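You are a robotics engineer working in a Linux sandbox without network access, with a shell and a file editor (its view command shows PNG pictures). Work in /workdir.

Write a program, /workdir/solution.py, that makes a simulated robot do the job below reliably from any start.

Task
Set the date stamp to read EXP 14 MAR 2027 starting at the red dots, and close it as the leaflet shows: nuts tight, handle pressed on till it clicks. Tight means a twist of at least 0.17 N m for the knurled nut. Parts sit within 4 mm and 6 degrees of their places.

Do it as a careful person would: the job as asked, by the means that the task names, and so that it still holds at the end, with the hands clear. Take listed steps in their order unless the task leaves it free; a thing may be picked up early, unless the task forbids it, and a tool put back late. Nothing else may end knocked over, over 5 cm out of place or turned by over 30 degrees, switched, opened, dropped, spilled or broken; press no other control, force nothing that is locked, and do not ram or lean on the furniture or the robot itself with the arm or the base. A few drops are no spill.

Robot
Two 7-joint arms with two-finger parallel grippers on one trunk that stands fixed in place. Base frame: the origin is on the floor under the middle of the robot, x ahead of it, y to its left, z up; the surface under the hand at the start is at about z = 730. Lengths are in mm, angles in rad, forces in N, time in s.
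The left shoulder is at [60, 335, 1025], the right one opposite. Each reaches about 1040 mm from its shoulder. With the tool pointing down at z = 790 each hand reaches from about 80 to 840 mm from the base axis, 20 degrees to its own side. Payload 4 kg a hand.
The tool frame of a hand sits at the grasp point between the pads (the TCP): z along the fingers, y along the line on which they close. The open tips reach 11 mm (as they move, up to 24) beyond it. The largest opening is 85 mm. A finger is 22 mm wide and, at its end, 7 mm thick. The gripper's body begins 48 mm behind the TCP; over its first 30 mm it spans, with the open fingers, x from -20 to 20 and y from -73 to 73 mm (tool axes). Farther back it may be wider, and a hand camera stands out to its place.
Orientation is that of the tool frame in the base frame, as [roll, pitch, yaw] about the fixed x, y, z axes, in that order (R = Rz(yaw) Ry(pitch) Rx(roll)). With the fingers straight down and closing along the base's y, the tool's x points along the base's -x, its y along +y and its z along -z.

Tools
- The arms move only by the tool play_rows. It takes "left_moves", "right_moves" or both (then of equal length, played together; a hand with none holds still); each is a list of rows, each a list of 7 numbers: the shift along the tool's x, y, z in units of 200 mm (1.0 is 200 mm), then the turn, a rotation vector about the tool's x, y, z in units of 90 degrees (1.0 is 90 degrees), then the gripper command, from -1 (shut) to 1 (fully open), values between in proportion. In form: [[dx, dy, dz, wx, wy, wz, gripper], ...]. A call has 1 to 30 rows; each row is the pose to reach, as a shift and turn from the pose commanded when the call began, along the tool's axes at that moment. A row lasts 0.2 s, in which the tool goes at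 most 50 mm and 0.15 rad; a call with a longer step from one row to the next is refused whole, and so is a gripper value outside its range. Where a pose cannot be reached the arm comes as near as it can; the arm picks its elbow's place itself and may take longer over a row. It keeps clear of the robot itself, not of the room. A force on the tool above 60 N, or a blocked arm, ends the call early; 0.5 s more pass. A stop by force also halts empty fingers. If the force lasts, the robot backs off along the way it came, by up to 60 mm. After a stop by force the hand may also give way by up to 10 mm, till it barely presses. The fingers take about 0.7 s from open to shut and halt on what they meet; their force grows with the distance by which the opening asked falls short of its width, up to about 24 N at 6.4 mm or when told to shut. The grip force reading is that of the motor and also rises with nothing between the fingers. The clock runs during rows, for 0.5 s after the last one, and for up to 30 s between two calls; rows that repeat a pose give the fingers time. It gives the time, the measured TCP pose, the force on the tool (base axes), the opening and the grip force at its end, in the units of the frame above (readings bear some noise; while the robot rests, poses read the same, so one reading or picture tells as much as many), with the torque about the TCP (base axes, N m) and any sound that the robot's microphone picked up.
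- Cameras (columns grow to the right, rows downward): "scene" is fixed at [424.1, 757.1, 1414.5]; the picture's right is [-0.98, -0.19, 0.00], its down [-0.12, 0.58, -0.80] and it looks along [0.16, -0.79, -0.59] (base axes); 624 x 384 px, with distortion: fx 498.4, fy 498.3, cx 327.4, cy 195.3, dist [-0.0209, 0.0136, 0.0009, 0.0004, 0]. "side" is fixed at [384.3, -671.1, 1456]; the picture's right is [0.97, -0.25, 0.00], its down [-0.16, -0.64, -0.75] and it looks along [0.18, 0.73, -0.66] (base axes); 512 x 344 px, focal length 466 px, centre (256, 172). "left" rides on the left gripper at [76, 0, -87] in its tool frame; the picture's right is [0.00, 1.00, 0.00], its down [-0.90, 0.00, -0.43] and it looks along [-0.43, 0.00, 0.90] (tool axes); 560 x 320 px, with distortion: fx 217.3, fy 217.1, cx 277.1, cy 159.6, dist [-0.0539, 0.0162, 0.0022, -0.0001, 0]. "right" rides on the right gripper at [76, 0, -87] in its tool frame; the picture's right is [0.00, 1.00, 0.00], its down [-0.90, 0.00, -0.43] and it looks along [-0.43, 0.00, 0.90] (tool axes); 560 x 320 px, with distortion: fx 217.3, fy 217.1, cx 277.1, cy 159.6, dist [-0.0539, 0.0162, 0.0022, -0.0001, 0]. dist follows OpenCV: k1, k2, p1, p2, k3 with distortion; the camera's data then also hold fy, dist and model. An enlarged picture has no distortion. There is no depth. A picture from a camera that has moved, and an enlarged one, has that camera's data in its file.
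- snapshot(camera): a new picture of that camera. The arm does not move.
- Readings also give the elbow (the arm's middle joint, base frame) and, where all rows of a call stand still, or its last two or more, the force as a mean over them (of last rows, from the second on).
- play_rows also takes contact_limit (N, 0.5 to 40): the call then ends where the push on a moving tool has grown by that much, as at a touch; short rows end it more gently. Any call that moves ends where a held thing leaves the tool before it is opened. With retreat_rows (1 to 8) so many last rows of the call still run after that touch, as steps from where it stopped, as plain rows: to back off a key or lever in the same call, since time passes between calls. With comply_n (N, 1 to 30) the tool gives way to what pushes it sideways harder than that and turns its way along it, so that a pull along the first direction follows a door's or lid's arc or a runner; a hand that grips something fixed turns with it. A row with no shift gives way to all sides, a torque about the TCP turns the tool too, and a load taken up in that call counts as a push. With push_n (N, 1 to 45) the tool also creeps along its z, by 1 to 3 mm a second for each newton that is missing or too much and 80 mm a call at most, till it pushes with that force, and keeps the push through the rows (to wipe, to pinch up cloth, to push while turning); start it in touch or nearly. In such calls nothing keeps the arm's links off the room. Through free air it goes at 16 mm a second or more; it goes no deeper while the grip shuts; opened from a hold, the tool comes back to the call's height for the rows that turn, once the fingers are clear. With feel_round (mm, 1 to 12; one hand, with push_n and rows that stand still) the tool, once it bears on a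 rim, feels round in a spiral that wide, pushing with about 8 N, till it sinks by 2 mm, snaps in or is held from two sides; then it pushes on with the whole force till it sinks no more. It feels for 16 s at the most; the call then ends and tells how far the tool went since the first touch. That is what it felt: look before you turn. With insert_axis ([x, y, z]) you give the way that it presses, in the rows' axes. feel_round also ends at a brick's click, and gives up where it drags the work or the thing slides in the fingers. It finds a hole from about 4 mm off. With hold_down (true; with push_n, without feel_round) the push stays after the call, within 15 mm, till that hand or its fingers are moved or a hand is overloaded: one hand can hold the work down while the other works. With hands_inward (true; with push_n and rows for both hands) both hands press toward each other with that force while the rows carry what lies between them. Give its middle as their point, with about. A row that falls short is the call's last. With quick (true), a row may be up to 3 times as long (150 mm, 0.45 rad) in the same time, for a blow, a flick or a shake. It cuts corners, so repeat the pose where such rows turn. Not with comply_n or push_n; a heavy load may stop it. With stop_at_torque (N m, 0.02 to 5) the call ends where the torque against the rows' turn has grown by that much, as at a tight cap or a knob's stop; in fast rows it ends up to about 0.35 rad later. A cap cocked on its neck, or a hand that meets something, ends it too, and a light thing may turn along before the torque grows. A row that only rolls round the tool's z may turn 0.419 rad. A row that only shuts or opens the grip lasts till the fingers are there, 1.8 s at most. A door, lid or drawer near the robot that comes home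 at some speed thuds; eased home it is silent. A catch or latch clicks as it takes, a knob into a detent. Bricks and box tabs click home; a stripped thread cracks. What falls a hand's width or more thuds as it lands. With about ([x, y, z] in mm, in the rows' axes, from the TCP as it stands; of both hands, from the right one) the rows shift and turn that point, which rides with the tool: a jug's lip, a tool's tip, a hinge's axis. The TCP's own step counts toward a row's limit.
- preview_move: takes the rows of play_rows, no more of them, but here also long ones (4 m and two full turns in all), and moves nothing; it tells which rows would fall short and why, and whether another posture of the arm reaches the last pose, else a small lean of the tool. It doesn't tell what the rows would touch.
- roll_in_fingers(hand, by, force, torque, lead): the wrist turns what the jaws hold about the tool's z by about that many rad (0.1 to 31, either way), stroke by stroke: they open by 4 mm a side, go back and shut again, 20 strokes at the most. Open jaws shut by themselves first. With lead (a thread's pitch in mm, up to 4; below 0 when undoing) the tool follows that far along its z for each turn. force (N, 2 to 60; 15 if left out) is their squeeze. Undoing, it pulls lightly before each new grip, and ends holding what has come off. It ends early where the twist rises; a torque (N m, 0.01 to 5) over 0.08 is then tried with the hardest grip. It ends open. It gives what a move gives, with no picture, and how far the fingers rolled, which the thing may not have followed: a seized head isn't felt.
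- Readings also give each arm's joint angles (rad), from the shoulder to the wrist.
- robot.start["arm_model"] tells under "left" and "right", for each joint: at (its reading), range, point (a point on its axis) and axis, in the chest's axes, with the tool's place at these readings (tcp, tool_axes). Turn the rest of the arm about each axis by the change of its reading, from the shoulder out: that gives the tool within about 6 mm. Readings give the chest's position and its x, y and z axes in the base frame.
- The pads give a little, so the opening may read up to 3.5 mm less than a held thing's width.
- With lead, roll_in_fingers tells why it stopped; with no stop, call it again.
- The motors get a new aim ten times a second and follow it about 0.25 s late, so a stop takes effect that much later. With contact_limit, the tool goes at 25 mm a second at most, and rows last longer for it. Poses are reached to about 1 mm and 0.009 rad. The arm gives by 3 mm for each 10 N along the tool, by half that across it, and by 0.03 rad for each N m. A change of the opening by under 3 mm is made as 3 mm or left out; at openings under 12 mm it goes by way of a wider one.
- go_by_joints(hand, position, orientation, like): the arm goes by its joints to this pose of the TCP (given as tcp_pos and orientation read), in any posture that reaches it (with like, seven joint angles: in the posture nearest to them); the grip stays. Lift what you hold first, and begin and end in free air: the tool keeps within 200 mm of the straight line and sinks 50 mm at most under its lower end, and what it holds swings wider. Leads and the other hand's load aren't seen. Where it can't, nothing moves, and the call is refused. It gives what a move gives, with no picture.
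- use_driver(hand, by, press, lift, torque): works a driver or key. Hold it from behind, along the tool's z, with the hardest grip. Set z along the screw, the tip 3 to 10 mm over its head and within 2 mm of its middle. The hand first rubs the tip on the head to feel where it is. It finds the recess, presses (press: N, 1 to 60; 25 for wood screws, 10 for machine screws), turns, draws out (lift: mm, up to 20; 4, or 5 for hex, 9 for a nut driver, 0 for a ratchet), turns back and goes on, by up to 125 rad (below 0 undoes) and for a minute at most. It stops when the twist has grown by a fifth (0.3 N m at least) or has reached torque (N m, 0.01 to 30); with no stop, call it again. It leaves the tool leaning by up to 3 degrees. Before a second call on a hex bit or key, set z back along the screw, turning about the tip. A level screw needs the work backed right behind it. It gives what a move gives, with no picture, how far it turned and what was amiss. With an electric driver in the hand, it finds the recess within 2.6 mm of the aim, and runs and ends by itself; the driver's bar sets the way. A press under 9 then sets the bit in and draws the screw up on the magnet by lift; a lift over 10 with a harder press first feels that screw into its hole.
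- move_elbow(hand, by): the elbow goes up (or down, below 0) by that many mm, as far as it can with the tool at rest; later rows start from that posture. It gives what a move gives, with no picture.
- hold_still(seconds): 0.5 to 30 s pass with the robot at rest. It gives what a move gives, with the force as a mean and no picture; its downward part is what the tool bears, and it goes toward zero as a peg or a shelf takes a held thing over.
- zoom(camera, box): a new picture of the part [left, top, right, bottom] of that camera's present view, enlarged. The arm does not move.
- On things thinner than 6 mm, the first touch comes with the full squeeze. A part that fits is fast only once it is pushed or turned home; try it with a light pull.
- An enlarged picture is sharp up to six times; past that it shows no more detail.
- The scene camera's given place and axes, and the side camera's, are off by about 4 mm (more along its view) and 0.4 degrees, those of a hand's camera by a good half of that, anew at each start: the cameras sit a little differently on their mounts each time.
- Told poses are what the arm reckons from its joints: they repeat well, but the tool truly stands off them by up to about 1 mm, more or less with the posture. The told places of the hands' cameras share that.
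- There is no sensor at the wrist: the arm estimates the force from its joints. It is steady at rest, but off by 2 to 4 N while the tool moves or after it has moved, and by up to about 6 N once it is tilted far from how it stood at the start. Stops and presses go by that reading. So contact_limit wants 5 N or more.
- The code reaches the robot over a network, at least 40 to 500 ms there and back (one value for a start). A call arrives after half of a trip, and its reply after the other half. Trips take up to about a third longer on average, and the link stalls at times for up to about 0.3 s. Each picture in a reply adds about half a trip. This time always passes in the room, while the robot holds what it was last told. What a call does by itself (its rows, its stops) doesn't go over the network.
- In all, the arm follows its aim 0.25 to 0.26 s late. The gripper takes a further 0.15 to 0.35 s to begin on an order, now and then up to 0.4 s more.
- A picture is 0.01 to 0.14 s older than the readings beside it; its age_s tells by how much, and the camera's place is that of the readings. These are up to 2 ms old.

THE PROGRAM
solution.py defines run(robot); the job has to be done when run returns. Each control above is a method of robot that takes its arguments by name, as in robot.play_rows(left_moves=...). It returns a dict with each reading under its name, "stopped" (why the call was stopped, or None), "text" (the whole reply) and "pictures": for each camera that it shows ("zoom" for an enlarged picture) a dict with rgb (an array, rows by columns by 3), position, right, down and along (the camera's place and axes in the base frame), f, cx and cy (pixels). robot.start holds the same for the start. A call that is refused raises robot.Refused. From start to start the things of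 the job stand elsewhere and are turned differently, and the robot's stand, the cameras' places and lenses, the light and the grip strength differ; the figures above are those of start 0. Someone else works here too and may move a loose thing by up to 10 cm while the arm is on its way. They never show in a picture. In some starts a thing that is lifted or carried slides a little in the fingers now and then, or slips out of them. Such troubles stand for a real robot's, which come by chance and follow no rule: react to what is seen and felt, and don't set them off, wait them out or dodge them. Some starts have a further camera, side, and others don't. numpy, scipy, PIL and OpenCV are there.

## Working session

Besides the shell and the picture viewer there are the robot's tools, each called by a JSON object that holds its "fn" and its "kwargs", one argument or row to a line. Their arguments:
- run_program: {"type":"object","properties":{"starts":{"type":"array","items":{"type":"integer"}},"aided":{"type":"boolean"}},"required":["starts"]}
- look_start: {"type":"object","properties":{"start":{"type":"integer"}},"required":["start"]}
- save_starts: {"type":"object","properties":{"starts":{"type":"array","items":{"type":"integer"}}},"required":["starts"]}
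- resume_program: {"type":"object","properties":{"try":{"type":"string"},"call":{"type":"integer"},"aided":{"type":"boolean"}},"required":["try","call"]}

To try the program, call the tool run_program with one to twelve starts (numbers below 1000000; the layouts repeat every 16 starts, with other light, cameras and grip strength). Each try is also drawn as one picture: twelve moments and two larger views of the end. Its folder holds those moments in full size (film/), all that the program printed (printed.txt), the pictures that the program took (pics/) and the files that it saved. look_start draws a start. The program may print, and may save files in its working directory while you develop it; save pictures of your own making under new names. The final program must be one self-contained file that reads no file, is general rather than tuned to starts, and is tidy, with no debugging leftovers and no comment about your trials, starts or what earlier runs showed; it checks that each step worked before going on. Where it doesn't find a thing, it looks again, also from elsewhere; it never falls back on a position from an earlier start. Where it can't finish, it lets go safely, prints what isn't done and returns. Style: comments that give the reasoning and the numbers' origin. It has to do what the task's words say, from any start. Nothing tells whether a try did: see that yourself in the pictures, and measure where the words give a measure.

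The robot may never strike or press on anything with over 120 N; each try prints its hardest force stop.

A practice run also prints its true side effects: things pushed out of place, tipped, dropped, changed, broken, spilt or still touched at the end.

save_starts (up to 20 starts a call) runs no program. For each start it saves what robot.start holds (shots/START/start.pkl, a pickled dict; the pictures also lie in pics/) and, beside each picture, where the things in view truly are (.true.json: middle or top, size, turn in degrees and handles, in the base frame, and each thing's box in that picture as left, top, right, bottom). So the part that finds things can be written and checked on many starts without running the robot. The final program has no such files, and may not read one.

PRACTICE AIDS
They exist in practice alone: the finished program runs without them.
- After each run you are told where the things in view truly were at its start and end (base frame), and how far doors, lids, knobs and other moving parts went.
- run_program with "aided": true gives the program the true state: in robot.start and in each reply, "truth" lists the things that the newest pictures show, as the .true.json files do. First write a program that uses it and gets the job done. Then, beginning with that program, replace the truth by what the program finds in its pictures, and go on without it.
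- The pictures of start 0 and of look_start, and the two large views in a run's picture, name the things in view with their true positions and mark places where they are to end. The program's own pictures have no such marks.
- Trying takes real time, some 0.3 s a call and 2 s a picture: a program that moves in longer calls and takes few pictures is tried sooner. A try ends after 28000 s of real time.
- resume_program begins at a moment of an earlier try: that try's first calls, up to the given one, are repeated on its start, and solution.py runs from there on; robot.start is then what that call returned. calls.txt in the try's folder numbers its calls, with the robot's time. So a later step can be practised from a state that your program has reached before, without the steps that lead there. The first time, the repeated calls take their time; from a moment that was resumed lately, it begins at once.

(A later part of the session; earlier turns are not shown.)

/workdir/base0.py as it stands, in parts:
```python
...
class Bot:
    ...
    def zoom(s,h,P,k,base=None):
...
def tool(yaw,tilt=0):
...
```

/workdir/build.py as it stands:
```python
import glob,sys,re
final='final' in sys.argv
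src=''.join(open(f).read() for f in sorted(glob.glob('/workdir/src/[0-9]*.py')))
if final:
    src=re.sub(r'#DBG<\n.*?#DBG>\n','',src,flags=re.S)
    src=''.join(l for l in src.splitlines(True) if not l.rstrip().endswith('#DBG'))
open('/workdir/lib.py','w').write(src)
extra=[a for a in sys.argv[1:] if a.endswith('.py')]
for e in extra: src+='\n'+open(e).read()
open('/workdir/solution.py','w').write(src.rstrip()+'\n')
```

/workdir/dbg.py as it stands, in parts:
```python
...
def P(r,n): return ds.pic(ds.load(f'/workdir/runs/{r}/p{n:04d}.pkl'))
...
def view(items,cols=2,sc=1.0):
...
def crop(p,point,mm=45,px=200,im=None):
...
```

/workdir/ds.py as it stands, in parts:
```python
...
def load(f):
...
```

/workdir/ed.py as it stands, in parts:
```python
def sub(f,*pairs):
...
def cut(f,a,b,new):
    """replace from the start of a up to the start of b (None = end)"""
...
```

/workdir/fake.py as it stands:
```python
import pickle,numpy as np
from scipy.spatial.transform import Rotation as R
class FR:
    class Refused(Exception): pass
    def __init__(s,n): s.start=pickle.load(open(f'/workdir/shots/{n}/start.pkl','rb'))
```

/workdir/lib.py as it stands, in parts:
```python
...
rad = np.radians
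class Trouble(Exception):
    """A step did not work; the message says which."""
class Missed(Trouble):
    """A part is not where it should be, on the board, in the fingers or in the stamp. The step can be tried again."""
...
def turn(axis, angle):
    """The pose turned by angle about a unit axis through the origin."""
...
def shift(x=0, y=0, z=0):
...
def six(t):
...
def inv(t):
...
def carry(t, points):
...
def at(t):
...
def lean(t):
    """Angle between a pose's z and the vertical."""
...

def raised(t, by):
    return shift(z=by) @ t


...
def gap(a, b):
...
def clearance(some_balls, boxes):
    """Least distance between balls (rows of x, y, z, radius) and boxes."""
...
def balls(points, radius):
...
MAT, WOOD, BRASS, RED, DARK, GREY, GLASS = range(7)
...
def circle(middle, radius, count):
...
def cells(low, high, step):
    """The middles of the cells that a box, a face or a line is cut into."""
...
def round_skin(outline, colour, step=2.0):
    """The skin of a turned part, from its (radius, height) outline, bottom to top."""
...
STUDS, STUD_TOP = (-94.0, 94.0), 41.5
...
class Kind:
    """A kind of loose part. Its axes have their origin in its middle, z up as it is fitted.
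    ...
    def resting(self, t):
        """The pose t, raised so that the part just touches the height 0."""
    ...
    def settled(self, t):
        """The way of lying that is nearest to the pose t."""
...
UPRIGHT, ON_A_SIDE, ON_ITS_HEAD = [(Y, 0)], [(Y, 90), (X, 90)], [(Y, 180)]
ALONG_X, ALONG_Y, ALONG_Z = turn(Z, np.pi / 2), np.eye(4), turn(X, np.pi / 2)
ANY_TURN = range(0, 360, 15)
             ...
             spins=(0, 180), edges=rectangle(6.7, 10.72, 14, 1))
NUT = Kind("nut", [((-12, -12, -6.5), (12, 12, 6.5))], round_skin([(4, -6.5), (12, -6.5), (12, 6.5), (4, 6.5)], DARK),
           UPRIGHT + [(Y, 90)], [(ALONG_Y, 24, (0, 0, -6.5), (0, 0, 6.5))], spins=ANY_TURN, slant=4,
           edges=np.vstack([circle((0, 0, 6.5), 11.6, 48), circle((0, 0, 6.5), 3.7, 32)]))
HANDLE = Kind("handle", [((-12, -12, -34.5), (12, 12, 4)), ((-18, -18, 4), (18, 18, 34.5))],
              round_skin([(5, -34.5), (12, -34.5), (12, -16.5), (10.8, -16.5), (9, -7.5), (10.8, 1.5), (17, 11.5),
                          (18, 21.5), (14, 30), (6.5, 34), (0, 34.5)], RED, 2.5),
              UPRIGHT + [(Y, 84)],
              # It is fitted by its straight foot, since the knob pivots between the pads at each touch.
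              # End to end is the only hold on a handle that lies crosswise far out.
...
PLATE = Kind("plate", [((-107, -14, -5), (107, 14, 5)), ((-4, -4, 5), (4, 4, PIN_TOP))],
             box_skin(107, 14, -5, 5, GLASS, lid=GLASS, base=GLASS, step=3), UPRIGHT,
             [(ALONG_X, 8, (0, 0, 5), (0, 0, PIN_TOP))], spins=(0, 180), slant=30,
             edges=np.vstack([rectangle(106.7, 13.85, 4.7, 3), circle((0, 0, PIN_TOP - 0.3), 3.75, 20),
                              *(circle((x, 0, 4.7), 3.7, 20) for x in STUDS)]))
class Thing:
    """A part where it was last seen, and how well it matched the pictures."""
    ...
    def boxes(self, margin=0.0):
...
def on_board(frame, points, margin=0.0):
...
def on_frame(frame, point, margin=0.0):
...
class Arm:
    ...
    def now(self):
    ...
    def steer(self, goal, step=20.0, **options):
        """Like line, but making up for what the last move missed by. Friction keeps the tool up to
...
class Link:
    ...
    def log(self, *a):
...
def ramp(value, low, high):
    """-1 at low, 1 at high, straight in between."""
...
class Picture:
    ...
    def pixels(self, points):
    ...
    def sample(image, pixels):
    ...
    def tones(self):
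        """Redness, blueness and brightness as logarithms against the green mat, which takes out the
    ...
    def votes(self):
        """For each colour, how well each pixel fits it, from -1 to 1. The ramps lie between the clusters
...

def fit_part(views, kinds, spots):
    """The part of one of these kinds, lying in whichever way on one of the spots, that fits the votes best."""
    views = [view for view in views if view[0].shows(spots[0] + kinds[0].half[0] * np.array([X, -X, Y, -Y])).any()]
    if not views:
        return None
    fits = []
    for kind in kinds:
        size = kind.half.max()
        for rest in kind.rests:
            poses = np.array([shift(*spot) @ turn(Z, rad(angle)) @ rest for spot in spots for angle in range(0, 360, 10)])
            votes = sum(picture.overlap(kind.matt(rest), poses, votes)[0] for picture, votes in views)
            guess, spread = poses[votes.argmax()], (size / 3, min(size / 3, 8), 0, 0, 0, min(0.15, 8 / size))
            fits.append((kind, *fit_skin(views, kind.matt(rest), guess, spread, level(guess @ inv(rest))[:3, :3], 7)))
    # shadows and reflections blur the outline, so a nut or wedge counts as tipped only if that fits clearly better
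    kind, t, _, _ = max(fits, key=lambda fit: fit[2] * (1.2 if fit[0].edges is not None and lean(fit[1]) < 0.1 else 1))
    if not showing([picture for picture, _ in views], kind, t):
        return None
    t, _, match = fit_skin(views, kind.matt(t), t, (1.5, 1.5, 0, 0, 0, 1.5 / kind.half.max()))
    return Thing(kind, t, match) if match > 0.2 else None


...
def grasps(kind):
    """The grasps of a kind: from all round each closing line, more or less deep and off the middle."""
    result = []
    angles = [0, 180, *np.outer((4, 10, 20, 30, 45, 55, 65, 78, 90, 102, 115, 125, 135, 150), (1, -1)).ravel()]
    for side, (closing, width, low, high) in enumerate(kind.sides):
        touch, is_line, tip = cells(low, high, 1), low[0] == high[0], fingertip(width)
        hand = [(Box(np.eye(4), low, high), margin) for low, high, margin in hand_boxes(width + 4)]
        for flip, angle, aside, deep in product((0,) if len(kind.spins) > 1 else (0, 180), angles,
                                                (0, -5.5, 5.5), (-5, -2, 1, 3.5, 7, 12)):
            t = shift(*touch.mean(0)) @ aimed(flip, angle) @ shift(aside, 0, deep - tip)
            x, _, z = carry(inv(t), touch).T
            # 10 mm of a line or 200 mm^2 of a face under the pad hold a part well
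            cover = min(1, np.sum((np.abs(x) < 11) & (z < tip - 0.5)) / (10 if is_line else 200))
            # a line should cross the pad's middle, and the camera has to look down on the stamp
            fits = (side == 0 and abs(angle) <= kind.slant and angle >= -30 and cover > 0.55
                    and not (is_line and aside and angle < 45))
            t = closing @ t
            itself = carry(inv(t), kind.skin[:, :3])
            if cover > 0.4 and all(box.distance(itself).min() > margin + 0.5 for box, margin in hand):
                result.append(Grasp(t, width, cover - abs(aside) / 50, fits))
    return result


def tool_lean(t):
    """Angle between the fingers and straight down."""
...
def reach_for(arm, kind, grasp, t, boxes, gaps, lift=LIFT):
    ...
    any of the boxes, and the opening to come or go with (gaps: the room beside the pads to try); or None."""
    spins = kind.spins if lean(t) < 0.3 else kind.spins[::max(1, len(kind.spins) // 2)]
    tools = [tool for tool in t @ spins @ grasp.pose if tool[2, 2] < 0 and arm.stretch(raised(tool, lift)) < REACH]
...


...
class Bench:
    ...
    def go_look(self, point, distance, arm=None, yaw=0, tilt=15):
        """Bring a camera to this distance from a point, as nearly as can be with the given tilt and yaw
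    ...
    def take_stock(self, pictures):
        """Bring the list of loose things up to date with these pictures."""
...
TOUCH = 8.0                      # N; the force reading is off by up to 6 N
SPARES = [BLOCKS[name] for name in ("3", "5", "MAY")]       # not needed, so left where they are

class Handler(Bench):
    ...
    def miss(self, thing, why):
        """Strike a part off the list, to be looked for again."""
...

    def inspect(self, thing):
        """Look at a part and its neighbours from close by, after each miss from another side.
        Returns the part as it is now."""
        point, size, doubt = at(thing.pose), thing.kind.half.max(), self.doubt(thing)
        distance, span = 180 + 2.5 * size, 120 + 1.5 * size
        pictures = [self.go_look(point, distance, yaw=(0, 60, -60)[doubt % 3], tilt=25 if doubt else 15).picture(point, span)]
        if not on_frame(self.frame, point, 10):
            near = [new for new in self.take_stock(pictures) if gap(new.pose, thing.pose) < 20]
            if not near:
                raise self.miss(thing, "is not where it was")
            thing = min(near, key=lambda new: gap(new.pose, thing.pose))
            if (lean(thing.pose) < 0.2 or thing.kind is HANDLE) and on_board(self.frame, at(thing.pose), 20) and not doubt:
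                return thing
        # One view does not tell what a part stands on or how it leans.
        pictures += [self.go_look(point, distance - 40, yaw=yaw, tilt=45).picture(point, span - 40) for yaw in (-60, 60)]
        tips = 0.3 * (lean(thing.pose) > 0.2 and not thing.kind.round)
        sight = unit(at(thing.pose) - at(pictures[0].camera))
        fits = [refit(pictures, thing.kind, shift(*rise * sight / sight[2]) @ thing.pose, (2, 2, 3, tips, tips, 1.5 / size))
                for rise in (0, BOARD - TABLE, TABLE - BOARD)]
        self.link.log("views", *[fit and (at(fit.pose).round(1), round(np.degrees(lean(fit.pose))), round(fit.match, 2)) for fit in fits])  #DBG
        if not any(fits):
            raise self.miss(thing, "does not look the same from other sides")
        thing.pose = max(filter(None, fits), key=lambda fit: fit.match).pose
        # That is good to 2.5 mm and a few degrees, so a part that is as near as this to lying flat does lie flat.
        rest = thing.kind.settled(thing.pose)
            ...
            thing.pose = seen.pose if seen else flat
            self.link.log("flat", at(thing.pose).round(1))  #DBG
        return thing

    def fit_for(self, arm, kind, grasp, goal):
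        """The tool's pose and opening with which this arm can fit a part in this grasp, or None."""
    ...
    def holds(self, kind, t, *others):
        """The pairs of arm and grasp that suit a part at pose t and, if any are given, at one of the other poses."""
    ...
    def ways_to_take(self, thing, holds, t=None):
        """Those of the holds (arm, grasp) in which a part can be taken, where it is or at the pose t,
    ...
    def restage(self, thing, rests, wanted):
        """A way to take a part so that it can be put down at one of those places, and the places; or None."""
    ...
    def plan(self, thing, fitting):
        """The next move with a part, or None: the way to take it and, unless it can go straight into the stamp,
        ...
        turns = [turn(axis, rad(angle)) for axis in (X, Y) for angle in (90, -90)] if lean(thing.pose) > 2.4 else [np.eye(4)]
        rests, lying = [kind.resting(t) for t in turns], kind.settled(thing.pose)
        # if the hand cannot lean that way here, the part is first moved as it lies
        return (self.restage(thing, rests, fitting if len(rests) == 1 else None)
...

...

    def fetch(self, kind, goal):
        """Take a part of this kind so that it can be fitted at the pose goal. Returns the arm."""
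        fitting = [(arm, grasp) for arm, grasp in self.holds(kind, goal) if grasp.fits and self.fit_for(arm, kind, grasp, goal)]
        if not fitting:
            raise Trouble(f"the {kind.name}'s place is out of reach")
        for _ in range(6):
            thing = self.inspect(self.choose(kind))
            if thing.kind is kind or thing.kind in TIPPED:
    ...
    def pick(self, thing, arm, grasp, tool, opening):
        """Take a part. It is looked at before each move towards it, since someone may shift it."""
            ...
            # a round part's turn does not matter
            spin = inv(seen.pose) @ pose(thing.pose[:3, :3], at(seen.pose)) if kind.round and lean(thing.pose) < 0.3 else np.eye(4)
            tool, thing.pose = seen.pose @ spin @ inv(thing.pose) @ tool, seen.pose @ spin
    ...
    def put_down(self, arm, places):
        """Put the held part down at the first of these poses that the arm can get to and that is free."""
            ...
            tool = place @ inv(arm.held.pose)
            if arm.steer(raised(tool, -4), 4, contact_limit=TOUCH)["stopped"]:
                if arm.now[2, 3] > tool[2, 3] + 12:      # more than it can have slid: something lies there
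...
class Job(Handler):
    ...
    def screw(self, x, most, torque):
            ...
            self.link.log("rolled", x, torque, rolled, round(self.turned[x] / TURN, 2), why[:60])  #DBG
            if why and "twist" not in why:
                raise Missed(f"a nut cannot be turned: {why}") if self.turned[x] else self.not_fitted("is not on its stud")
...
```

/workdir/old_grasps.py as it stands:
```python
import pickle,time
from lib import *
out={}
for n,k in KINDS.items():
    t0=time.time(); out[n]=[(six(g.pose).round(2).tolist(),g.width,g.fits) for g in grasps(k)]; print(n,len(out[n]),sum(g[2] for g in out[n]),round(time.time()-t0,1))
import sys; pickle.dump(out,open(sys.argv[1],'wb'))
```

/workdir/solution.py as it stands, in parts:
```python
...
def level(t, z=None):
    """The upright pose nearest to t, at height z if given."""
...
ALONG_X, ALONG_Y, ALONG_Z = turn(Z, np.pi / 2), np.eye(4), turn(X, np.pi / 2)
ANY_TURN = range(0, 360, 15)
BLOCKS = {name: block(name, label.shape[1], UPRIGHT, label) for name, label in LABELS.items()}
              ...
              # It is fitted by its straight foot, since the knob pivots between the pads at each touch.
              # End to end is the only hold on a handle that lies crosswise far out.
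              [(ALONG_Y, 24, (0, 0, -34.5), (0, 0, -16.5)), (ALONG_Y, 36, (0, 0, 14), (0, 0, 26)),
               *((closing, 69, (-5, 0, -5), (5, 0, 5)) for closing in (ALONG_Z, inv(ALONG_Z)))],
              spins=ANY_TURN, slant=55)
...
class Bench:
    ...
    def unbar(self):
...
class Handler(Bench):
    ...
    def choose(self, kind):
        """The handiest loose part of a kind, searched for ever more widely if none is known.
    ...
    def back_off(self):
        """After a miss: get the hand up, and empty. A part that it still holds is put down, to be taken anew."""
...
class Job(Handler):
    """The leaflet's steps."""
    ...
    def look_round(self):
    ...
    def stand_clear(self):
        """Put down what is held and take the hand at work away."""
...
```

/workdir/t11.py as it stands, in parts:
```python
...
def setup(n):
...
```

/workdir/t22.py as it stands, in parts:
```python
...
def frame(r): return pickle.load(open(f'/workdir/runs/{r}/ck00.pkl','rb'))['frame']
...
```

```bash
cd /workdir && cp -r src src_025 && cat > e7.py <<'E'
from ed import *
sub('20','''NUT = Kind("nut", [((-12, -12, -6.5), (12, 12, 6.5))], round_skin([(4, -6.5), (12, -6.5), (12, 6.5), (4, 6.5)], DARK),
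           UPRIGHT + [(Y, 90)], [(ALONG_Y, 24, (0, 0, -6.5), (0, 0, 6.5))], spins=ANY_TURN, slant=4,
''','''COLLAR = 7.5                          # the radius of the collar under a nut
NUT = Kind("nut", [((-12, -12, -6.5), (12, 12, 6.5))],
           round_skin([(4, -6.5), (COLLAR, -6.5), (COLLAR, -3.7), (12, -3.7), (12, 6.5), (4, 6.5)], DARK),
           UPRIGHT + [(Y, 90)] + ON_ITS_HEAD, [(ALONG_Y, 24, (0, 0, -6.5), (0, 0, 6.5))], spins=ANY_TURN, slant=4,
''')
sub('10','''def raised(t, by):''','''def on_end(t):
    """Whether a pose's z points about straight up or down."""
    return abs(t[2, 2]) > 0.95


def raised(t, by):''')
sub('60','''kind.spins if lean(t) < 0.3 else''','''kind.spins if on_end(t) else''',
'''            x, _, z = carry(inv(t), touch).T
            # 10 mm of a line or 200 mm^2 of a face under the pad hold a part well
            cover = min(1, np.sum((np.abs(x) < 11) & (z < tip - 0.5)) / (10 if is_line else 200))
''','''            # 10 mm of a line or 200 mm^2 of a face under the pad hold a part well. The pad has to reach
            # beyond a line on both sides, or it squeezes the round part out.
            x, _, z = carry(inv(t), touch[:, None] + is_line * np.outer((-2.5, 2.5), X)).T
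            cover = min(1, ((np.abs(x) < 11) & (z < tip - 0.5)).all(0).sum() / (10 if is_line else 200))
''')
sub('50','''def fit_part(views, kinds, spots):''','''def nut_pose(picture, t, before):
    """A nut's pose t, turned over if need be, as its outline is much the same either way round.
    The collar of a nut on its head shows from above as a ring some 15 % darker than the faces beside it.
    A nut on its side is taken to point as it did before."""
    over = t @ turn(Y, np.pi)
    if not on_end(t):
        return t if t[:3, 2] @ before[:3, 2] > 0 else over
    middles = at(t) + cells((-2.5, -2.5, 6.5), (2.5, 2.5, 6.5), 0.4)[:, None]
    inner, ring, outer = (picture.sample(picture.rgb.mean(2), picture.pixels(middles + circle(0, radius, 24)[:, :3]))
                          for radius in COLLAR + np.array([-1.5, -0.1, 1.5]))
    darker = np.median(1 - ring / np.maximum(1, np.minimum(inner, outer)), axis=1).max()
    picture.arm.link.log("collar", round(float(darker), 3))  #DBG
    return t if (darker > 0.04) == (t[2, 2] < 0) else over


def fit_part(views, kinds, spots):''')
cut('80','    def inspect(self, thing):','        tips = 0.3 *','''    def inspect(self, thing):
        """Look at a part and its neighbours from close by, after each miss from another side.
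        Returns the part as it is now."""
        before, size, doubt = thing.pose, thing.kind.half.max(), self.doubt(thing)
        arm = self.go_look(at(before), 180 + 2.5 * size, yaw=(0, 60, -60)[doubt % 3], tilt=25 if doubt else 15)
        picture, on_stamp = arm.picture(at(before), 120 + 1.5 * size), on_frame(self.frame, at(before), 10)
        if not on_stamp:
            near = [new for new in self.take_stock([picture]) if gap(new.pose, before) < 20]
            if not near:
                raise self.miss(thing, "is not where it was")
            thing = min(near, key=lambda new: gap(new.pose, before))
        tipped = lean(thing.pose) > 0.2 and thing.kind is not HANDLE
        if on_stamp or doubt or tipped or not on_board(self.frame, at(thing.pose), 20):
            self.look_all_round(thing, picture)
        if thing.kind is NUT:
            thing.pose = nut_pose(picture, thing.pose, before)
        return thing

    def look_all_round(self, thing, picture):
        """One picture does not tell what a part stands on or how it leans, so take two more from the sides."""
        point, size = at(thing.pose), thing.kind.half.max()
        pictures = [picture] + [self.go_look(point, 140 + 2.5 * size, yaw=yaw, tilt=45).picture(point, 80 + 1.5 * size)
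                                for yaw in (-60, 60)]
''')
sub('80','at(pictures[0].camera))','at(picture.camera))',
'''            self.link.log("flat", at(thing.pose).round(1))  #DBG
        return thing
''','''            self.link.log("flat", at(thing.pose).round(1))  #DBG
''',
'kind.round and lean(thing.pose) < 0.3 else','kind.round and on_end(thing.pose) else',
'''        if not fitting:
            raise Trouble(f"the {kind.name}'s place is out of reach")
''','''        if not fitting:
            self.clear_place(goal)
            raise Missed(f"something lay in the way of fitting the {kind.name}")
''',
'''    def fetch(self, kind, goal):''','''    def clear_place(self, goal):
        """Move the loose part that lies nearest to a place in the stamp; a spare one only if there is no other."""
        near = [thing for thing in self.things if clearance(balls([at(goal)], 70), thing.boxes()) < 0]
        if not near:
            raise Trouble("a place in the stamp is out of reach")
        thing = self.inspect(min(near, key=lambda thing: (thing.kind in SPARES, gap(thing.pose, goal))))
        move = self.restage(thing, [thing.kind.settled(thing.pose)], None)
        if move is None:
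            raise self.miss(thing, "is in the way and cannot be moved")
        way, places = move
        self.pick(thing, *way)
        self.put_down(way[0], places)

    def fetch(self, kind, goal):''')
sub('90','if why and "twist" not in why:','if why and not re.search("twist|too hard", why):')
E
python3 e7.py && python3 build.py && python3 old_grasps.py /tmp/g_new.pkl | tail -4 | tr '\n' ';' ; cat > /tmp/d.py <<'E'
import pickle,numpy as np
a,b=[pickle.load(open(f'/tmp/g_{n}.pkl','rb')) for n in('old','new')]
for k in a:
    A={(tuple(g[0]),g[2]) for g in a[k]};B={(tuple(g[0]),g[2]) for g in b[k]}
    if A!=B: print(k,len(A-B),len(B-A),'fits lost',[g[0] for g in A-B if g[1]],'fits new',[g[0] for g in B-A if g[1]])
E
python3 /tmp/d.py; cat t23.py
```

```text
wedge 1012 116 0.9;nut 314 12 0.2;handle 1017 17 1.5;plate 77 14 0.2;nut 46 0 fits lost [] fits new []
handle 102 0 fits lost [(20.51, 0.0, -12.77, -0.0, -2.36, -0.0), (22.4, 0.0, -16.53, -0.0, -2.18, -0.0)] fits new []
plate 18 0 fits lost [] fits new []
from t11 import *
for n in map(int,sys.argv[1:]):
    j=setup(n); th=[t for t in j.things if t.kind is HANDLE]
    if not th: print(n,'no handle'); continue
    th=th[0]; j.things=[th]+[t for t in j.things if t.kind in SPARES]; p=at(th.pose).copy(); out=[]
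    j.fitted=[Thing(PLATE,j.frame@shift(0,0,21.5))]+[Thing(NUT,j.frame@shift(x,0,33)) for x in STUDS]
    goal=j.frame@shift(0,0,61); t0=time.time()
    fitting=[(a,g) for a,g in j.holds(HANDLE,goal) if g.fits and j.fit_for(a,HANDLE,g,goal)]
    if n==int(sys.argv[1]): print([(a.name[0],six(g.pose)[[0,2]].round().tolist(),round(np.degrees(tool_lean(g.pose))),round(g.cover,2)) for a,g in fitting])
    for yaw in range(0,360,30):
        th.pose=shift(*p[:2],742)@turn(Z,rad(yaw))@HANDLE.rests[1]; s=''
        for it in range(4):
            m=j.plan(th,fitting)
            if m is None: s+='--'; break
            (a,g,tool,op),pl=m; s+=f"{g.width}"[0]
            if pl is None: s+=f"@{np.degrees(tool_lean(tool)):.0f}"; break
            t=next(pl); s+='u' if lean(t)<.2 else 'L'; th.pose=next(j.ways_to_take(th,[(a,g)],t))[2]@inv(g.pose)
        out.append(s)
    print(n,len(fitting),p[:2].round(),*out,round(time.time()-t0),'s',flush=True)
```

```bash
cd /workdir && cat > t25.py <<'E'
from t11 import *
for n in map(int,sys.argv[1:]):
    j=setup(n); nuts=[t for t in j.things if t.kind is NUT]
    j.things=nuts+[t for t in j.things if t.kind in SPARES or t.kind is HANDLE]
    j.fitted=[Thing(PLATE,j.frame@shift(0,0,21.5))]; out=[]; t0=time.time()
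    for th,x in zip(nuts,STUDS):
      goal=j.frame@shift(x,0,33); p=at(th.pose).copy()
      fitting=[(a,g) for a,g in j.holds(NUT,goal) if g.fits and j.fit_for(a,NUT,g,goal)]
      for rest,yaw in ((2,0),(1,0),(1,90),(1,180),(1,270)):
        th.pose=shift(*p[:2],742)@turn(Z,rad(yaw))@NUT.rests[rest]; s=''
        for it in range(5):
            m=j.plan(th,fitting)
            if m is None: s+='--'; break
            (a,g,tool,op),pl=m; s+=f"{np.degrees(tool_lean(tool)):.0f}"
            if rest==2 and n==int(sys.argv[1]) and x<0: print(six(g.pose).round(1),round(g.cover,2),tool[2,3].round(1))
            if pl is None: break
            t=next(pl); s+='u' if lean(t)<.2 else 'H' if lean(t)>3 else 'L'; th.pose=next(j.ways_to_take(th,[(a,g)],t))[2]@inv(g.pose)
        out.append(s)
    print(n,*out,round(time.time()-t0),'s',flush=True)
E
(python3 t25.py 0 3 5 > /tmp/a.txt &  python3 t23.py 0 3 5 13 | cut -c1-250 > /tmp/b.txt; wait); cat /tmp/a.txt /tmp/b.txt
```

```text
0 -- 12L0L0L0L0L -- 12L0L0L0L0L -- -- 12L0L0L0L0L -- 12L0L0L0L0L -- 114 s
3 -- 0L0L0L0L0L 0L0L0L0L0L 0L0L0L0L0L 0L0L0L0L0L -- 0L0L0L0L0L 0L0L0L0L0L 0L0L0L0L0L 0L0L0L0L0L 143 s
5 45L0L0L0L0L 0L0L0L0L0L 0L0L0L0L0L 0L0L0L0L0L 0L0L0L0L0L -- 0L0L0L0L0L 0L0L0L0L0L 0L0L0L0L0L 0L0L0L0L0L 132 s
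[('l', [14.0, -9.0], 55, 0.89), ('r', [14.0, -9.0], 55, 0.89), ('l', [16.0, -8.0], 55, np.float64(0.49)), ('r', [16.0, -8.0], 55, np.float64(0.49))]
0 4 [ 757. -116.] 3L3u2@55 2L3u2@55 2L3u2@55 2L3u2@55 3L3u2@55 3u2@55 2L3u2@55 3u2@55 3u2@55 3u2@55 2L3u2@55 2L3u2@55 21 s
3 4 [755. 144.] 2L3u2@55 2L3u2@55 2L3u2@55 2L3u2@55 2L3u2@55 2L3u2@55 3u2@55 3u2@55 3u2@55 3u2@55 3L3u2@55 3L3u2@55 25 s
5 4 [ 711. -234.] 2L3u2@55 2L3u2@55 2L3u2@55 3u2@55 3u2@55 3u2@55 3u2@55 3u2@55 3u2@55 3u2@55 2L3u2@55 2L3u2@55 11 s
13 4 [ 738. -299.] 2L3u2@55 2L3u2@55 2L3u2@55 3u2@55 3u2@55 3u2@55 3u2@55 3u2@55 3u2@55 3u2@55 2L3u2@55 2L3u2@55 4 s
```

```bash
cd /workdir && cat > e8.py <<'E'
from ed import *
sub('60','''        for flip, angle, aside, deep in product((0,) if len(kind.spins) > 1 else (0, 180), angles,
                                                (0, -5.5, 5.5), (-5, -2, 1, 3.5, 7, 12)):
''','''        for flip, angle, (aside, deep) in product((0,) if len(kind.spins) > 1 else (0, 180), angles, offsets):
''','''    for side, (closing, width, low, high) in enumerate(kind.sides):
''','''    offsets = list(product((0, -5.5, 5.5), (-5, -2, 1, 3.5, 7, 12)))
    if kind is NUT:               # it is so low that a leaning hand gets at it with a corner of the pads only
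        offsets += [(-8, 2.5), (8, 2.5)]
    for side, (closing, width, low, high) in enumerate(kind.sides):
''')
sub('80','''        rests, lying = [kind.resting(t) for t in turns], kind.settled(thing.pose)
''','''        rests, lying = [raised(kind.resting(t), NUT_DROP * (kind is NUT)) for t in turns], kind.settled(thing.pose)
''','''if arm.steer(raised(tool, -4), 4, contact_limit=TOUCH)["stopped"]:''','''if arm.steer(raised(tool, -4 - NUT_DROP * (kind is NUT)), 4, contact_limit=TOUCH)["stopped"]:''',
'''SPARES = [''','''NUT_DROP = 7.5                   # in turning a nut over, the pads may meet the board up to this much before it does
SPARES = [''')
E
python3 e8.py && python3 build.py && sed -i 's/th.pose=next(j.ways_to_take(th,\[(a,g)\],t))\[2\]@inv(g.pose)/th.pose=next(j.ways_to_take(th,[(a,g)],t))[2]@inv(g.pose); th.pose=level(th.pose@inv(NUT.settled(th.pose)),742)@NUT.settled(th.pose)/' t25.py && (python3 t25.py 0 3 > /tmp/a.txt &  python3 t25.py 5 13 | cut -c1-250 > /tmp/b.txt; wait); cat /tmp/a.txt /tmp/b.txt
```

```text
[ -9.9   0.  -21.2   0.    0.8   0. ] 0.54 769.7
[-16.6   0.   16.6   0.    2.4   0. ] 0.5 770.6
[-0.   0.  21.   0.   3.1  0. ] 0.9 769.5
0 45L45u0 12L45u0 -- 45u0 -- 45L45u0 12L45u0 -- 45u0 -- 2 s
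3 45L0L45u0 0L0L45u0 0L0L45u0 0L0L45u0 45u0 45L45u0 0L45u0 0L45u0 0L45u0 45u0 11 s
[ -9.9   0.  -21.2   0.    0.8   0. ] 0.54 769.7
[-16.6   0.   16.6   0.    2.4   0. ] 0.5 770.6
[-0.   0.  21.   0.   3.1  0. ] 0.9 769.5
5 45L45u0 0L45u0 35u0 45u0 0L45u0 55L45u0 0L45u0 45u0 45u0 45u0 4 s
13 45L45u0 0L45u0 35u0 45u0 0L45u0 45L45u0 12L45u0 45u0 45u0 45L45u0 3 s
```

```bash
cd /workdir && cat > e9.py <<'E'
from ed import *
sub('20','''UPRIGHT + [(Y, 90)] + ON_ITS_HEAD, [(ALONG_Y, 24, (0, 0, -6.5), (0, 0, 6.5))], spins=ANY_TURN, slant=4,
''','''UPRIGHT + [(Y, 90)] + ON_ITS_HEAD,
           [(ALONG_Y, 24, (0, 0, -6.5), (0, 0, 6.5)), *((closing, 13, (-7, 0, -7), (7, 0, 7)) for closing in END_TO_END)],
           spins=ANY_TURN, slant=4,
''','''for closing in (ALONG_Z, inv(ALONG_Z)))],''','''for closing in END_TO_END)],''',
'''ANY_TURN = range''','''END_TO_END = (ALONG_Z, inv(ALONG_Z))  # the only hold on a round part that lies crosswise far out
ANY_TURN = range''','''              # End to end is the only hold on a handle that lies crosswise far out.
''','')
E
python3 e9.py && python3 build.py && python3 t25.py 0 3 | tail -2; cat > expn.py <<'E'
def run(robot):
    job = Job(robot); L = job.link.log
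    job.look_round()
    def truth(tag):
        r = robot.zoom(camera="scene", box=[0, 0, 624, 384]); job.link.calls += 1
        print(tag, [(np.round(t["centre"]).tolist(), t.get("tilt")) for t in r.get("truth", {}).get("things", r.get("truth", [])) if "nut" in t["name"]] if isinstance(r.get("truth"), dict) else [(np.round(t["centre"]).tolist(), t.get("tilt")) for t in r.get("truth", []) if "nut" in t["name"]])
    job.fitted = []
    goal = job.frame @ shift(-94, 0, 33)
    for rnd in range(2):
      try:
        job.misses = []; job.unbar()
        fitting = [(a, g) for a, g in job.holds(NUT, goal) if g.fits and job.fit_for(a, NUT, g, goal)]
        if rnd == 0:
            thing = job.inspect(job.choose(NUT))
            thing.pose = thing.pose @ turn(Y, np.pi)
            for k in range(4):
                way, places = job.plan(thing, fitting)
                job.pick(thing, *way); job.put_down(way[0], places)
                believed = lean(job.things[-1].pose)
                thing = job.inspect(job.things[-1])
                print("flip", k, round(np.degrees(believed)), round(np.degrees(lean(thing.pose)))); truth("  ")
                if on_end(thing.pose) and believed < 0.3: break
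                if on_end(thing.pose): thing.pose = level(thing.pose) @ turn(Y, np.pi)
            job.things = [t for t in job.things if t.kind is not NUT or t is thing]
            L("== now flipped", job.link.calls)
        else:
            for k in range(6):
                thing = job.inspect(thing if k == 0 else job.things[-1])
                print("back", k, round(np.degrees(lean(thing.pose)))); truth("  ")
                way, places = job.plan(thing, fitting)
                if places is None: break
                job.pick(thing, *way); job.put_down(way[0], places)
      except Trouble as e:
        print("TROUBLE", e); truth("  "); job.back_off(); break
    job.stand_clear()
E
python3 build.py expn.py && tail -3 solution.py
```

```text
0 45L45u0 12L45u0 12L45u0 45u0 12L45u0 55L45u0 12L45u0 12L45u0 45u0 12L45u0 4 s
3 45L0L45u0 0L0L45u0 0L0L45u0 0L0L45u0 45u0 45L45u0 0L45u0 0L45u0 0L45u0 45u0 12 s
      except Trouble as e:
        print("TROUBLE", e); truth("  "); job.back_off(); break
    job.stand_clear()
```

{"fn": "run_program", "kwargs": {
  "starts": [5,16],
  "aided": true
}}

```text
start 5: the program ran to its end; ended at 348 s after 166 calls; force stops 0; side effects: none; picture: runs/028_start5/film.png
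truly, at the start (base frame, mm): expiry type block middle [605.0, 16.0, 758.0], turned -95.0 degrees; figure one type block middle [717.0, 120.0, 758.0], turned 144.0 degrees; figure four type block middle [651.0, -42.0, 758.0], turned -161.0 degrees; march type block middle [608.0, 208.0, 758.0], turned 74.0 degrees; figure two type block middle [498.0, -310.0, 758.0], turned -131.0 degrees; figure zero type block middle [715.0, -179.0, 758.0], turned -107.0 degrees; figure two type block middle [628.0, 67.0, 758.0], turned 89.0 degrees; figure seven type block middle [512.0, -15.0, 758.0], turned 167.0 degrees; brass wedge middle [497.0, -266.0, 756.0], turned 54.0 degrees; clear back plate middle [790.0, -25.0, 755.0], turned -90.0 degrees; knurled nut middle [725.0, 274.0, 748.0], turned 64.0 degrees; knurled nut middle [736.0, 173.0, 748.0], turned 25.0 degrees; stamp handle middle [711.0, -234.0, 757.0], turned 71.0 degrees; may type block middle [555.0, -190.0, 758.0], turned -95.0 degrees; figure three type block middle [645.0, -265.0, 758.0], turned -90.0 degrees; figure five type block middle [565.0, 10.0, 758.0], turned -87.0 degrees
truly, at the end (base frame, mm): expiry type block middle [605.0, 16.0, 758.0], turned -95.0 degrees; figure one type block middle [717.0, 120.0, 758.0], turned 144.0 degrees; figure four type block middle [651.0, -42.0, 758.0], turned -161.0 degrees; march type block middle [608.0, 208.0, 758.0], turned 74.0 degrees; figure two type block middle [498.0, -310.0, 758.0], turned -131.0 degrees; figure zero type block middle [715.0, -179.0, 758.0], turned -107.0 degrees; figure two type block middle [628.0, 67.0, 758.0], turned 89.0 degrees; figure seven type block middle [512.0, -15.0, 758.0], turned 167.0 degrees; brass wedge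 middle [497.0, -266.0, 756.0], turned 54.0 degrees; clear back plate middle [790.0, -25.0, 755.0], turned -90.0 degrees; knurled nut middle [725.0, 274.0, 748.0], turned 64.0 degrees; knurled nut middle [577.0, -68.0, 754.0], turned 0.0 degrees; stamp handle middle [711.0, -234.0, 757.0], turned 71.0 degrees
flip 0 90 90
   [([725.0, 274.0, 748.0], 0), ([571.0, -61.0, 754.0], 90)]
flip 1 0 180
   [([725.0, 274.0, 748.0], 0), ([537.0, 94.0, 748.0], 180)]
back 0 180
   [([725.0, 274.0, 748.0], 0), ([537.0, 94.0, 748.0], 180)]
back 1 90
   [([725.0, 274.0, 748.0], 0), ([577.0, -68.0, 754.0], 90)]
TROUBLE the nut has moved
   [([725.0, 274.0, 748.0], 0), ([577.0, -68.0, 754.0], 90)]

start 16: the program ran to its end; ended at 298 s after 139 calls; force stops 0; side effects: none; picture: runs/028_start16/film.png
truly, at the start (base frame, mm): expiry type block middle [659.0, -268.0, 758.0], turned -38.0 degrees; figure one type block middle [650.0, -100.0, 758.0], turned -10.0 degrees; figure four type block middle [553.0, -260.0, 758.0], turned 112.0 degrees; march type block middle [508.0, -7.0, 758.0], turned -164.0 degrees; figure two type block middle [707.0, -149.0, 758.0], turned -24.0 degrees; figure zero type block middle [497.0, 248.0, 758.0], turned 35.0 degrees; figure two type block middle [631.0, 81.0, 758.0], turned 61.0 degrees; figure seven type block middle [750.0, 313.0, 758.0], turned -7.0 degrees; brass wedge middle [665.0, 285.0, 756.0], turned 176.0 degrees; clear back plate middle [772.0, 55.0, 755.0], turned 102.0 degrees; knurled nut middle [794.0, 320.0, 748.0], turned 83.0 degrees; knurled nut middle [797.0, 214.0, 748.0], turned -61.0 degrees; stamp handle middle [757.0, -116.0, 757.0], turned 86.0 degrees; figure five type block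 middle [565.0, 60.0, 758.0], turned -87.0 degrees; may type block middle [555.0, -140.0, 758.0], turned -95.0 degrees; figure three type block middle [645.0, -215.0, 758.0], turned -90.0 degrees
truly, at the end (base frame, mm): expiry type block middle [659.0, -268.0, 758.0], turned -38.0 degrees; figure one type block middle [650.0, -100.0, 758.0], turned -10.0 degrees; figure four type block middle [553.0, -260.0, 758.0], turned 112.0 degrees; march type block middle [508.0, -7.0, 758.0], turned -164.0 degrees; figure two type block middle [707.0, -149.0, 758.0], turned -24.0 degrees; figure zero type block middle [497.0, 248.0, 758.0], turned 35.0 degrees; figure two type block middle [631.0, 81.0, 758.0], turned 61.0 degrees; figure seven type block middle [750.0, 313.0, 758.0], turned -7.0 degrees; brass wedge middle [665.0, 285.0, 756.0], turned 176.0 degrees; clear back plate middle [772.0, 55.0, 755.0], turned 102.0 degrees; knurled nut middle [794.0, 320.0, 748.0], turned 83.0 degrees; knurled nut middle [604.0, -40.0, 754.0], turned -1.0 degrees; stamp handle middle [757.0, -116.0, 757.0], turned 86.0 degrees
flip 0 90 90
   [([794.0, 320.0, 748.0], 0), ([594.0, -13.0, 754.0], 90)]
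flip 1 0 180
   []
back 0 180
   []
TROUBLE the nut left the fingers
   [([794.0, 320.0, 748.0], 0), ([604.0, -40.0, 754.0], 90)]
```

```bash
cd /workdir && cat lg.py | head -20; grep -n "now flipped" runs/028_start*/log.txt; grep -E "^(collar|pick|seen|views|flat|put|held|==)" runs/028_start5/log.txt | cut -c1-200; echo; tail -32 runs/028_start16/log.txt | cut -c1-230
```

```text
import sys,re
# lg.py RUN [from [to]] [-v]: the log, without call lines unless -v
a=[x for x in sys.argv[1:] if x!='-v']; v='-v' in sys.argv
lo=int(a[1]) if len(a)>1 else 0; hi=int(a[2]) if len(a)>2 else 10**9; n=0
for l in open(f'/workdir/runs/{a[0]}/log.txt'):
    m=re.match(r'  \[(\d+)\]',l)
    if m: n=int(m[1])
    if lo<=n<=hi and (v or not m) and not l.startswith('cal '):
        l=re.sub(r'np\.float\d+\(([^)]*)\)|array\((\[[^]]*\])\)',lambda k:k[1] or k[2],l.strip()); l=re.sub(r' +',' ',l).replace(', ',',').replace('[ ','[').replace(' ]',']').replace(' ,',',')
        print((l if m else f'{n}: {l}')[:420])
runs/028_start16/log.txt:141:== now flipped 122
runs/028_start5/log.txt:144:== now flipped 125
collar -0.004
pick nut left [736.7 173.7 749.2] [727.4 177.  770.4] [-20.  45.] 40.0 [ -9.9   0.  -21.2] 0.54
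seen (array([ 0.92, -0.77,  0.  ]), np.float64(2.35), np.float64(0.99))
seen (array([-0.49,  0.86,  0.  ]), np.float64(-6.24), np.float64(1.0))
put [576.1 -64.9 762.2] [90. 45.]
held (array([ 5.15, -0.43, -0.  ]), array([0., 0., 0.]), np.float64(0.58))
views (array([572.7, -57.9, 752.5]), 90, np.float64(0.53)) (array([572. , -58.5, 753.6]), 90, np.float64(0.5)) (array([572.9, -58.1, 752.5]), 90, np.float64(0.51))
flat [572.4 -58.8 754.7]
pick nut right [572.4 -58.8 754.7] [571.4 -75.4 771.3] [87. 45.] 40.0 [-16.6   0.   16.6] 0.5
seen (array([-0.75, -0.05,  0.  ]), np.float64(1.96), np.float64(0.73))
seen (array([0.34, 0.11, 0.  ]), np.float64(1.79), np.float64(0.74))
put [535.6  94.9 756.7] [135.  45.]
held None
collar 0.186
== now flipped 125
collar 0.166
pick nut left [536.5  93.9 749.2] [526.6  94.9 770.4] [-6. 45.] 40.0 [ -9.9   0.  -21.2] 0.54
seen (array([ 1.35, -0.47,  0.  ]), np.float64(-1.24), np.float64(0.99))
seen (array([0.1 , 0.41, 0.  ]), np.float64(-3.49), np.float64(1.0))
put [576.1 -64.9 762.2] [90. 45.]
held (array([-3.05, -0.06,  0.  ]), array([0., 0., 0.]), np.float64(0.46))
views (array([578.4, -69.9, 753.7]), 90, np.float64(0.56)) (array([578.7, -69. , 755. ]), 90, np.float64(0.56)) (array([578.4, -69.9, 753.7]), 90, np.float64(0.56))
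flat [577.9 -70.2 754.7]
pick nut right [577.9 -70.2 754.7] [579.5 -82.1 771.9] [-82.  35.] 40.0 [17.2  0.  12. ] 0.8
seen (array([-1.16,  3.11,  0.  ]), np.float64(-11.3), np.float64(0.39))
seen None

  [115] picture right f585.6
held None
  [116] 246.6 play_rows right {'contact_limit': 8.0} p[522.0, 156.4, 766.7] F[-1.3, -0.8, 7.0] T[-0.32, 0.13, -0.23] w24.9 g34.8 
  [117] 248.5 play_rows right  p[521.8, 156.3, 766.7] F[0.6, 0.9, 0.1] T[-0.14, 0.11, -0.19] w40.1 g0.0 
  [118] 250.0 play_rows right  p[512.3, 166.1, 806.5] F[0.5, 1.0, -0.5] T[-0.22, 0.07, -0.23] w40.1 g0.0 
  [119] 251.4 go_by_joints right  p[499.2, 151.3, 856.4] F[-0.2, 1.2, -0.4] T[-0.2, 0.24, -0.22] w40.1 g0.1 
  [120] 255.1 go_by_joints right  p[508.4, 100.7, 863.9] F[0.4, 0.3, -0.3] T[-0.04, 0.11, -0.12] w40.1 g0.1 
  [121] picture right f463.0
stock nut[534, 144, 749]/0:1.00
collar 0.185
== now flipped 122
  [123] 257.9 go_by_joints right  p[508.8, 100.1, 856.1] F[0.1, 0.4, 0.5] T[-0.14, 0.04, -0.23] w40.1 g0.0 
  [124] picture right f463.0
stock nut[534, 144, 749]/0:0.99
collar 0.186
pick nut left [533.9 144.1 749.1] [524.  143.8 770.3] [ 2. 45.] 40.0 [ -9.9   0.  -21.2] 0.54
  [126] 263.2 go_by_joints right  p[369.7, -400.4, 1170.4] F[-0.5, 0.6, -0.9] T[-0.1, -0.02, -0.12] w40.1 g0.1 
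  [127] 272.6 go_by_joints left  p[510.0, 143.7, 814.7] F[0.7, 1.6, -0.3] T[-0.11, 0.22, -0.27] w40.1 g0.0 
  [128] picture left f830.7
seen (array([-0.57,  0.09,  0.  ]), np.float64(-1.25), np.float64(0.98))
  [129] 274.3 play_rows left  p[509.2, 143.1, 784.1] F[-2.1, 1.4, 0.4] T[-0.19, -0.03, -0.33] w40.1 g0.1 
  [130] 275.9 play_rows left {'contact_limit': 8.0} p[523.7, 143.7, 770.4] F[-1.2, 0.9, 0.6] T[-0.09, 0.21, -0.28] w40.1 g0.1 
  [131] picture left f611.9
seen (array([-0.13, -0.08,  0.  ]), np.float64(2.85), np.float64(1.0))
  [132] 277.9 play_rows left  p[523.5, 143.7, 770.5] F[-1.0, 0.8, 0.4] T[-0.03, 0.11, -0.22] w23.9 g34.9 
  [133] picture left f611.9
  [134] 279.9 play_rows left  p[523.2, 144.0, 820.8] F[0.9, 0.3, -0.6] T[0.03, 0.1, -0.26] w23.9 g34.6 
put [594.  -15.3 762.1] [90. 45.]
  [135] 283.9 go_by_joints left  p[523.6, 144.0, 970.3] F[-0.3, 0.6, -2.1] T[-0.08, -0.16, -0.1] w23.9 g34.7 
  [136] 291.0 go_by_joints left  p[594.6, 5.7, 972.4] F[-1.1, 0.2, -0.3] T[0.0, 0.23, 0.18] w23.9 g34.6 
  [137] 292.7 go_by_joints left  p[598.4, 3.9, 863.9] F[-2.2, -1.1, -0.3] T[0.17, 0.0, 0.24] w0.0 g27.6 stopped (left hand): the held thing left the tool; the commanded pose is now the measured one heard: thud stopped (left hand):
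  [139] 297.5 go_by_joints left  p[369.8, 399.6, 1169.9] F[-0.7, 0.5, -0.7] T[-0.13, -0.01, -0.04] w0.0 g28.2 
```

```bash
cd /workdir && grep -n -B1 -E "^(seen|views|held)" runs/028_start5/log.txt | grep picture | tail -8 | tr '\n' ' '; tail -22 runs/028_start5/log.txt | cut -c1-150
```

```text
125-  [111] picture right f570.9 134-  [118] picture right f570.5 152-  [131] picture left f825.0 156-  [134] picture left f617.4 166-  [142] picture left f606.5 181-  [155] picture left f729.9 187-  [159] picture right f702.9 191-  [162] picture right f560.7   [148] 301.5 go_by_joints left  p[532.1, -40.0, 869.4] F[0.1, 2.3, -0.6] T[-0.29, 0.1, -0.21] w39.7 g0.1 
  [149] picture left f469.3
stock EXP[606, 16, 759]/0:0.99 nut[578, -69, 755]/90:0.72
  [150] 310.7 go_by_joints left  p[578.2, 38.7, 839.7] F[0.3, 2.1, 0.1] T[-0.1, 0.16, -0.12] w39.7 g0.0 
  [151] picture left f729.9
  [152] 312.7 go_by_joints left  p[578.0, 39.0, 989.9] F[2.1, 0.5, -1.2] T[-0.17, 0.37, -0.4] w39.7 g0.0 
  [153] 324.2 go_by_joints left  p[484.8, -122.1, 989.6] F[1.1, 0.9, -2.2] T[-0.09, -0.19, -0.01] w39.7 g0.2 
  [154] 325.7 go_by_joints left  p[484.7, -122.2, 838.9] F[2.1, 2.6, 0.7] T[-0.32, 0.16, -0.14] w39.7 g0.0 
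  [155] picture left f729.9
views (array([578.4, -69.9, 753.7]), 90, np.float64(0.56)) (array([578.7, -69. , 755. ]), 90, np.float64(0.56)) (array([578.4, -69.9, 753.7]), 90, np.
flat [577.9 -70.2 754.7]
pick nut right [577.9 -70.2 754.7] [579.5 -82.1 771.9] [-82.  35.] 40.0 [17.2  0.  12. ] 0.8
  [157] 334.0 go_by_joints left  p[370.5, 400.2, 1170.4] F[3.1, 0.6, 1.0] T[-0.08, 0.52, -0.1] w39.7 g0.0 
  [158] 338.4 go_by_joints right  p[580.8, -93.4, 818.2] F[0.8, 1.5, 1.1] T[-0.19, 0.0, 0.03] w39.7 g0.0 
  [159] picture right f702.9
seen (array([-1.16,  3.11,  0.  ]), np.float64(-11.3), np.float64(0.39))
  [160] 339.8 play_rows right  p[575.9, -90.3, 788.1] F[1.0, 0.9, 2.0] T[-0.27, 0.03, 0.11] w39.7 g0.1 
  [161] 341.2 play_rows right {'contact_limit': 8.0} p[575.8, -78.7, 772.3] F[1.3, 1.5, -1.1] T[0.02, 0.12, 0.05] w39.7 g0.1 
  [162] picture right f560.7
seen None
  [164] 343.2 play_rows right  p[576.0, -79.2, 818.5] F[0.3, 0.7, 2.6] T[-0.3, 0.0, 0.01] w39.7 g0.0 
  [165] 347.8 go_by_joints right  p[369.6, -400.3, 1169.9] F[-0.3, 1.4, 0.9] T[-0.12, 0.0, -0.1] w39.7 g0.1 
```

```bash
cd /workdir && cat > /tmp/v.py <<'E'
import sys; sys.path.insert(0,'/workdir')
from dbg import *
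r='028_start5'; ims=[]
for n in (149,151,155,159,162):
    p=P(r,n); ims.append(crop(p,(577,-68,754),35,220))
for n in (149,151,155,159,162):
    p=P(r,n); v=np.repeat(((p.votes[DARK]+1)*127).astype(np.uint8)[...,None],3,2); ims.append(crop(p,(577,-68,754),35,220,v))
view(ims,5)
E
python3 /tmp/v.py
```

```text
(no output)
```

View /workdir/v/a.png

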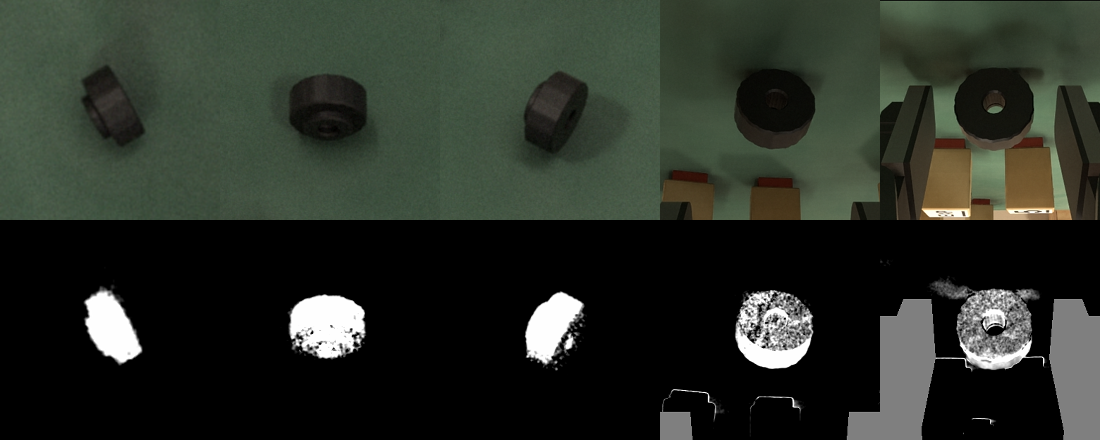

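```bash
cd /workdir && cat > /tmp/v.py <<'E'
import sys; sys.path.insert(0,'/workdir')
from dbg import *
ims=[]
L=[('028_start5',n,(577,-68,754)) for n in (151,155,159,162,111)]+[('028_start16',n,(594,-13,754)) for n in (100,102,105,108,111)]
import glob,re
ns=[int(f[-8:-4]) for f in sorted(glob.glob('/workdir/runs/028_start16/p0*.pkl'))]; ns=[n for n in ns if 90<n<113]; print(ns)
L=L[:4]+[('028_start16',n,(594,-13,754)) for n in ns[-6:-1]]
for r,n,c in L:
    p=P(r,n); ims.append(crop(p,c,35,130))
for lo,hi in ((-0.7,-1.0),(-1.0,-1.3)):
  for r,n,c in L:
    p=P(r,n); v=np.repeat(((ramp(p.tones[...,2],lo,hi)+1)*127).astype(np.uint8)[...,None],3,2); ims.append(crop(p,c,35,130,v))
view(ims,len(L))
E
python3 /tmp/v.py
```

```text
[93, 95, 99, 104, 107, 110]
```

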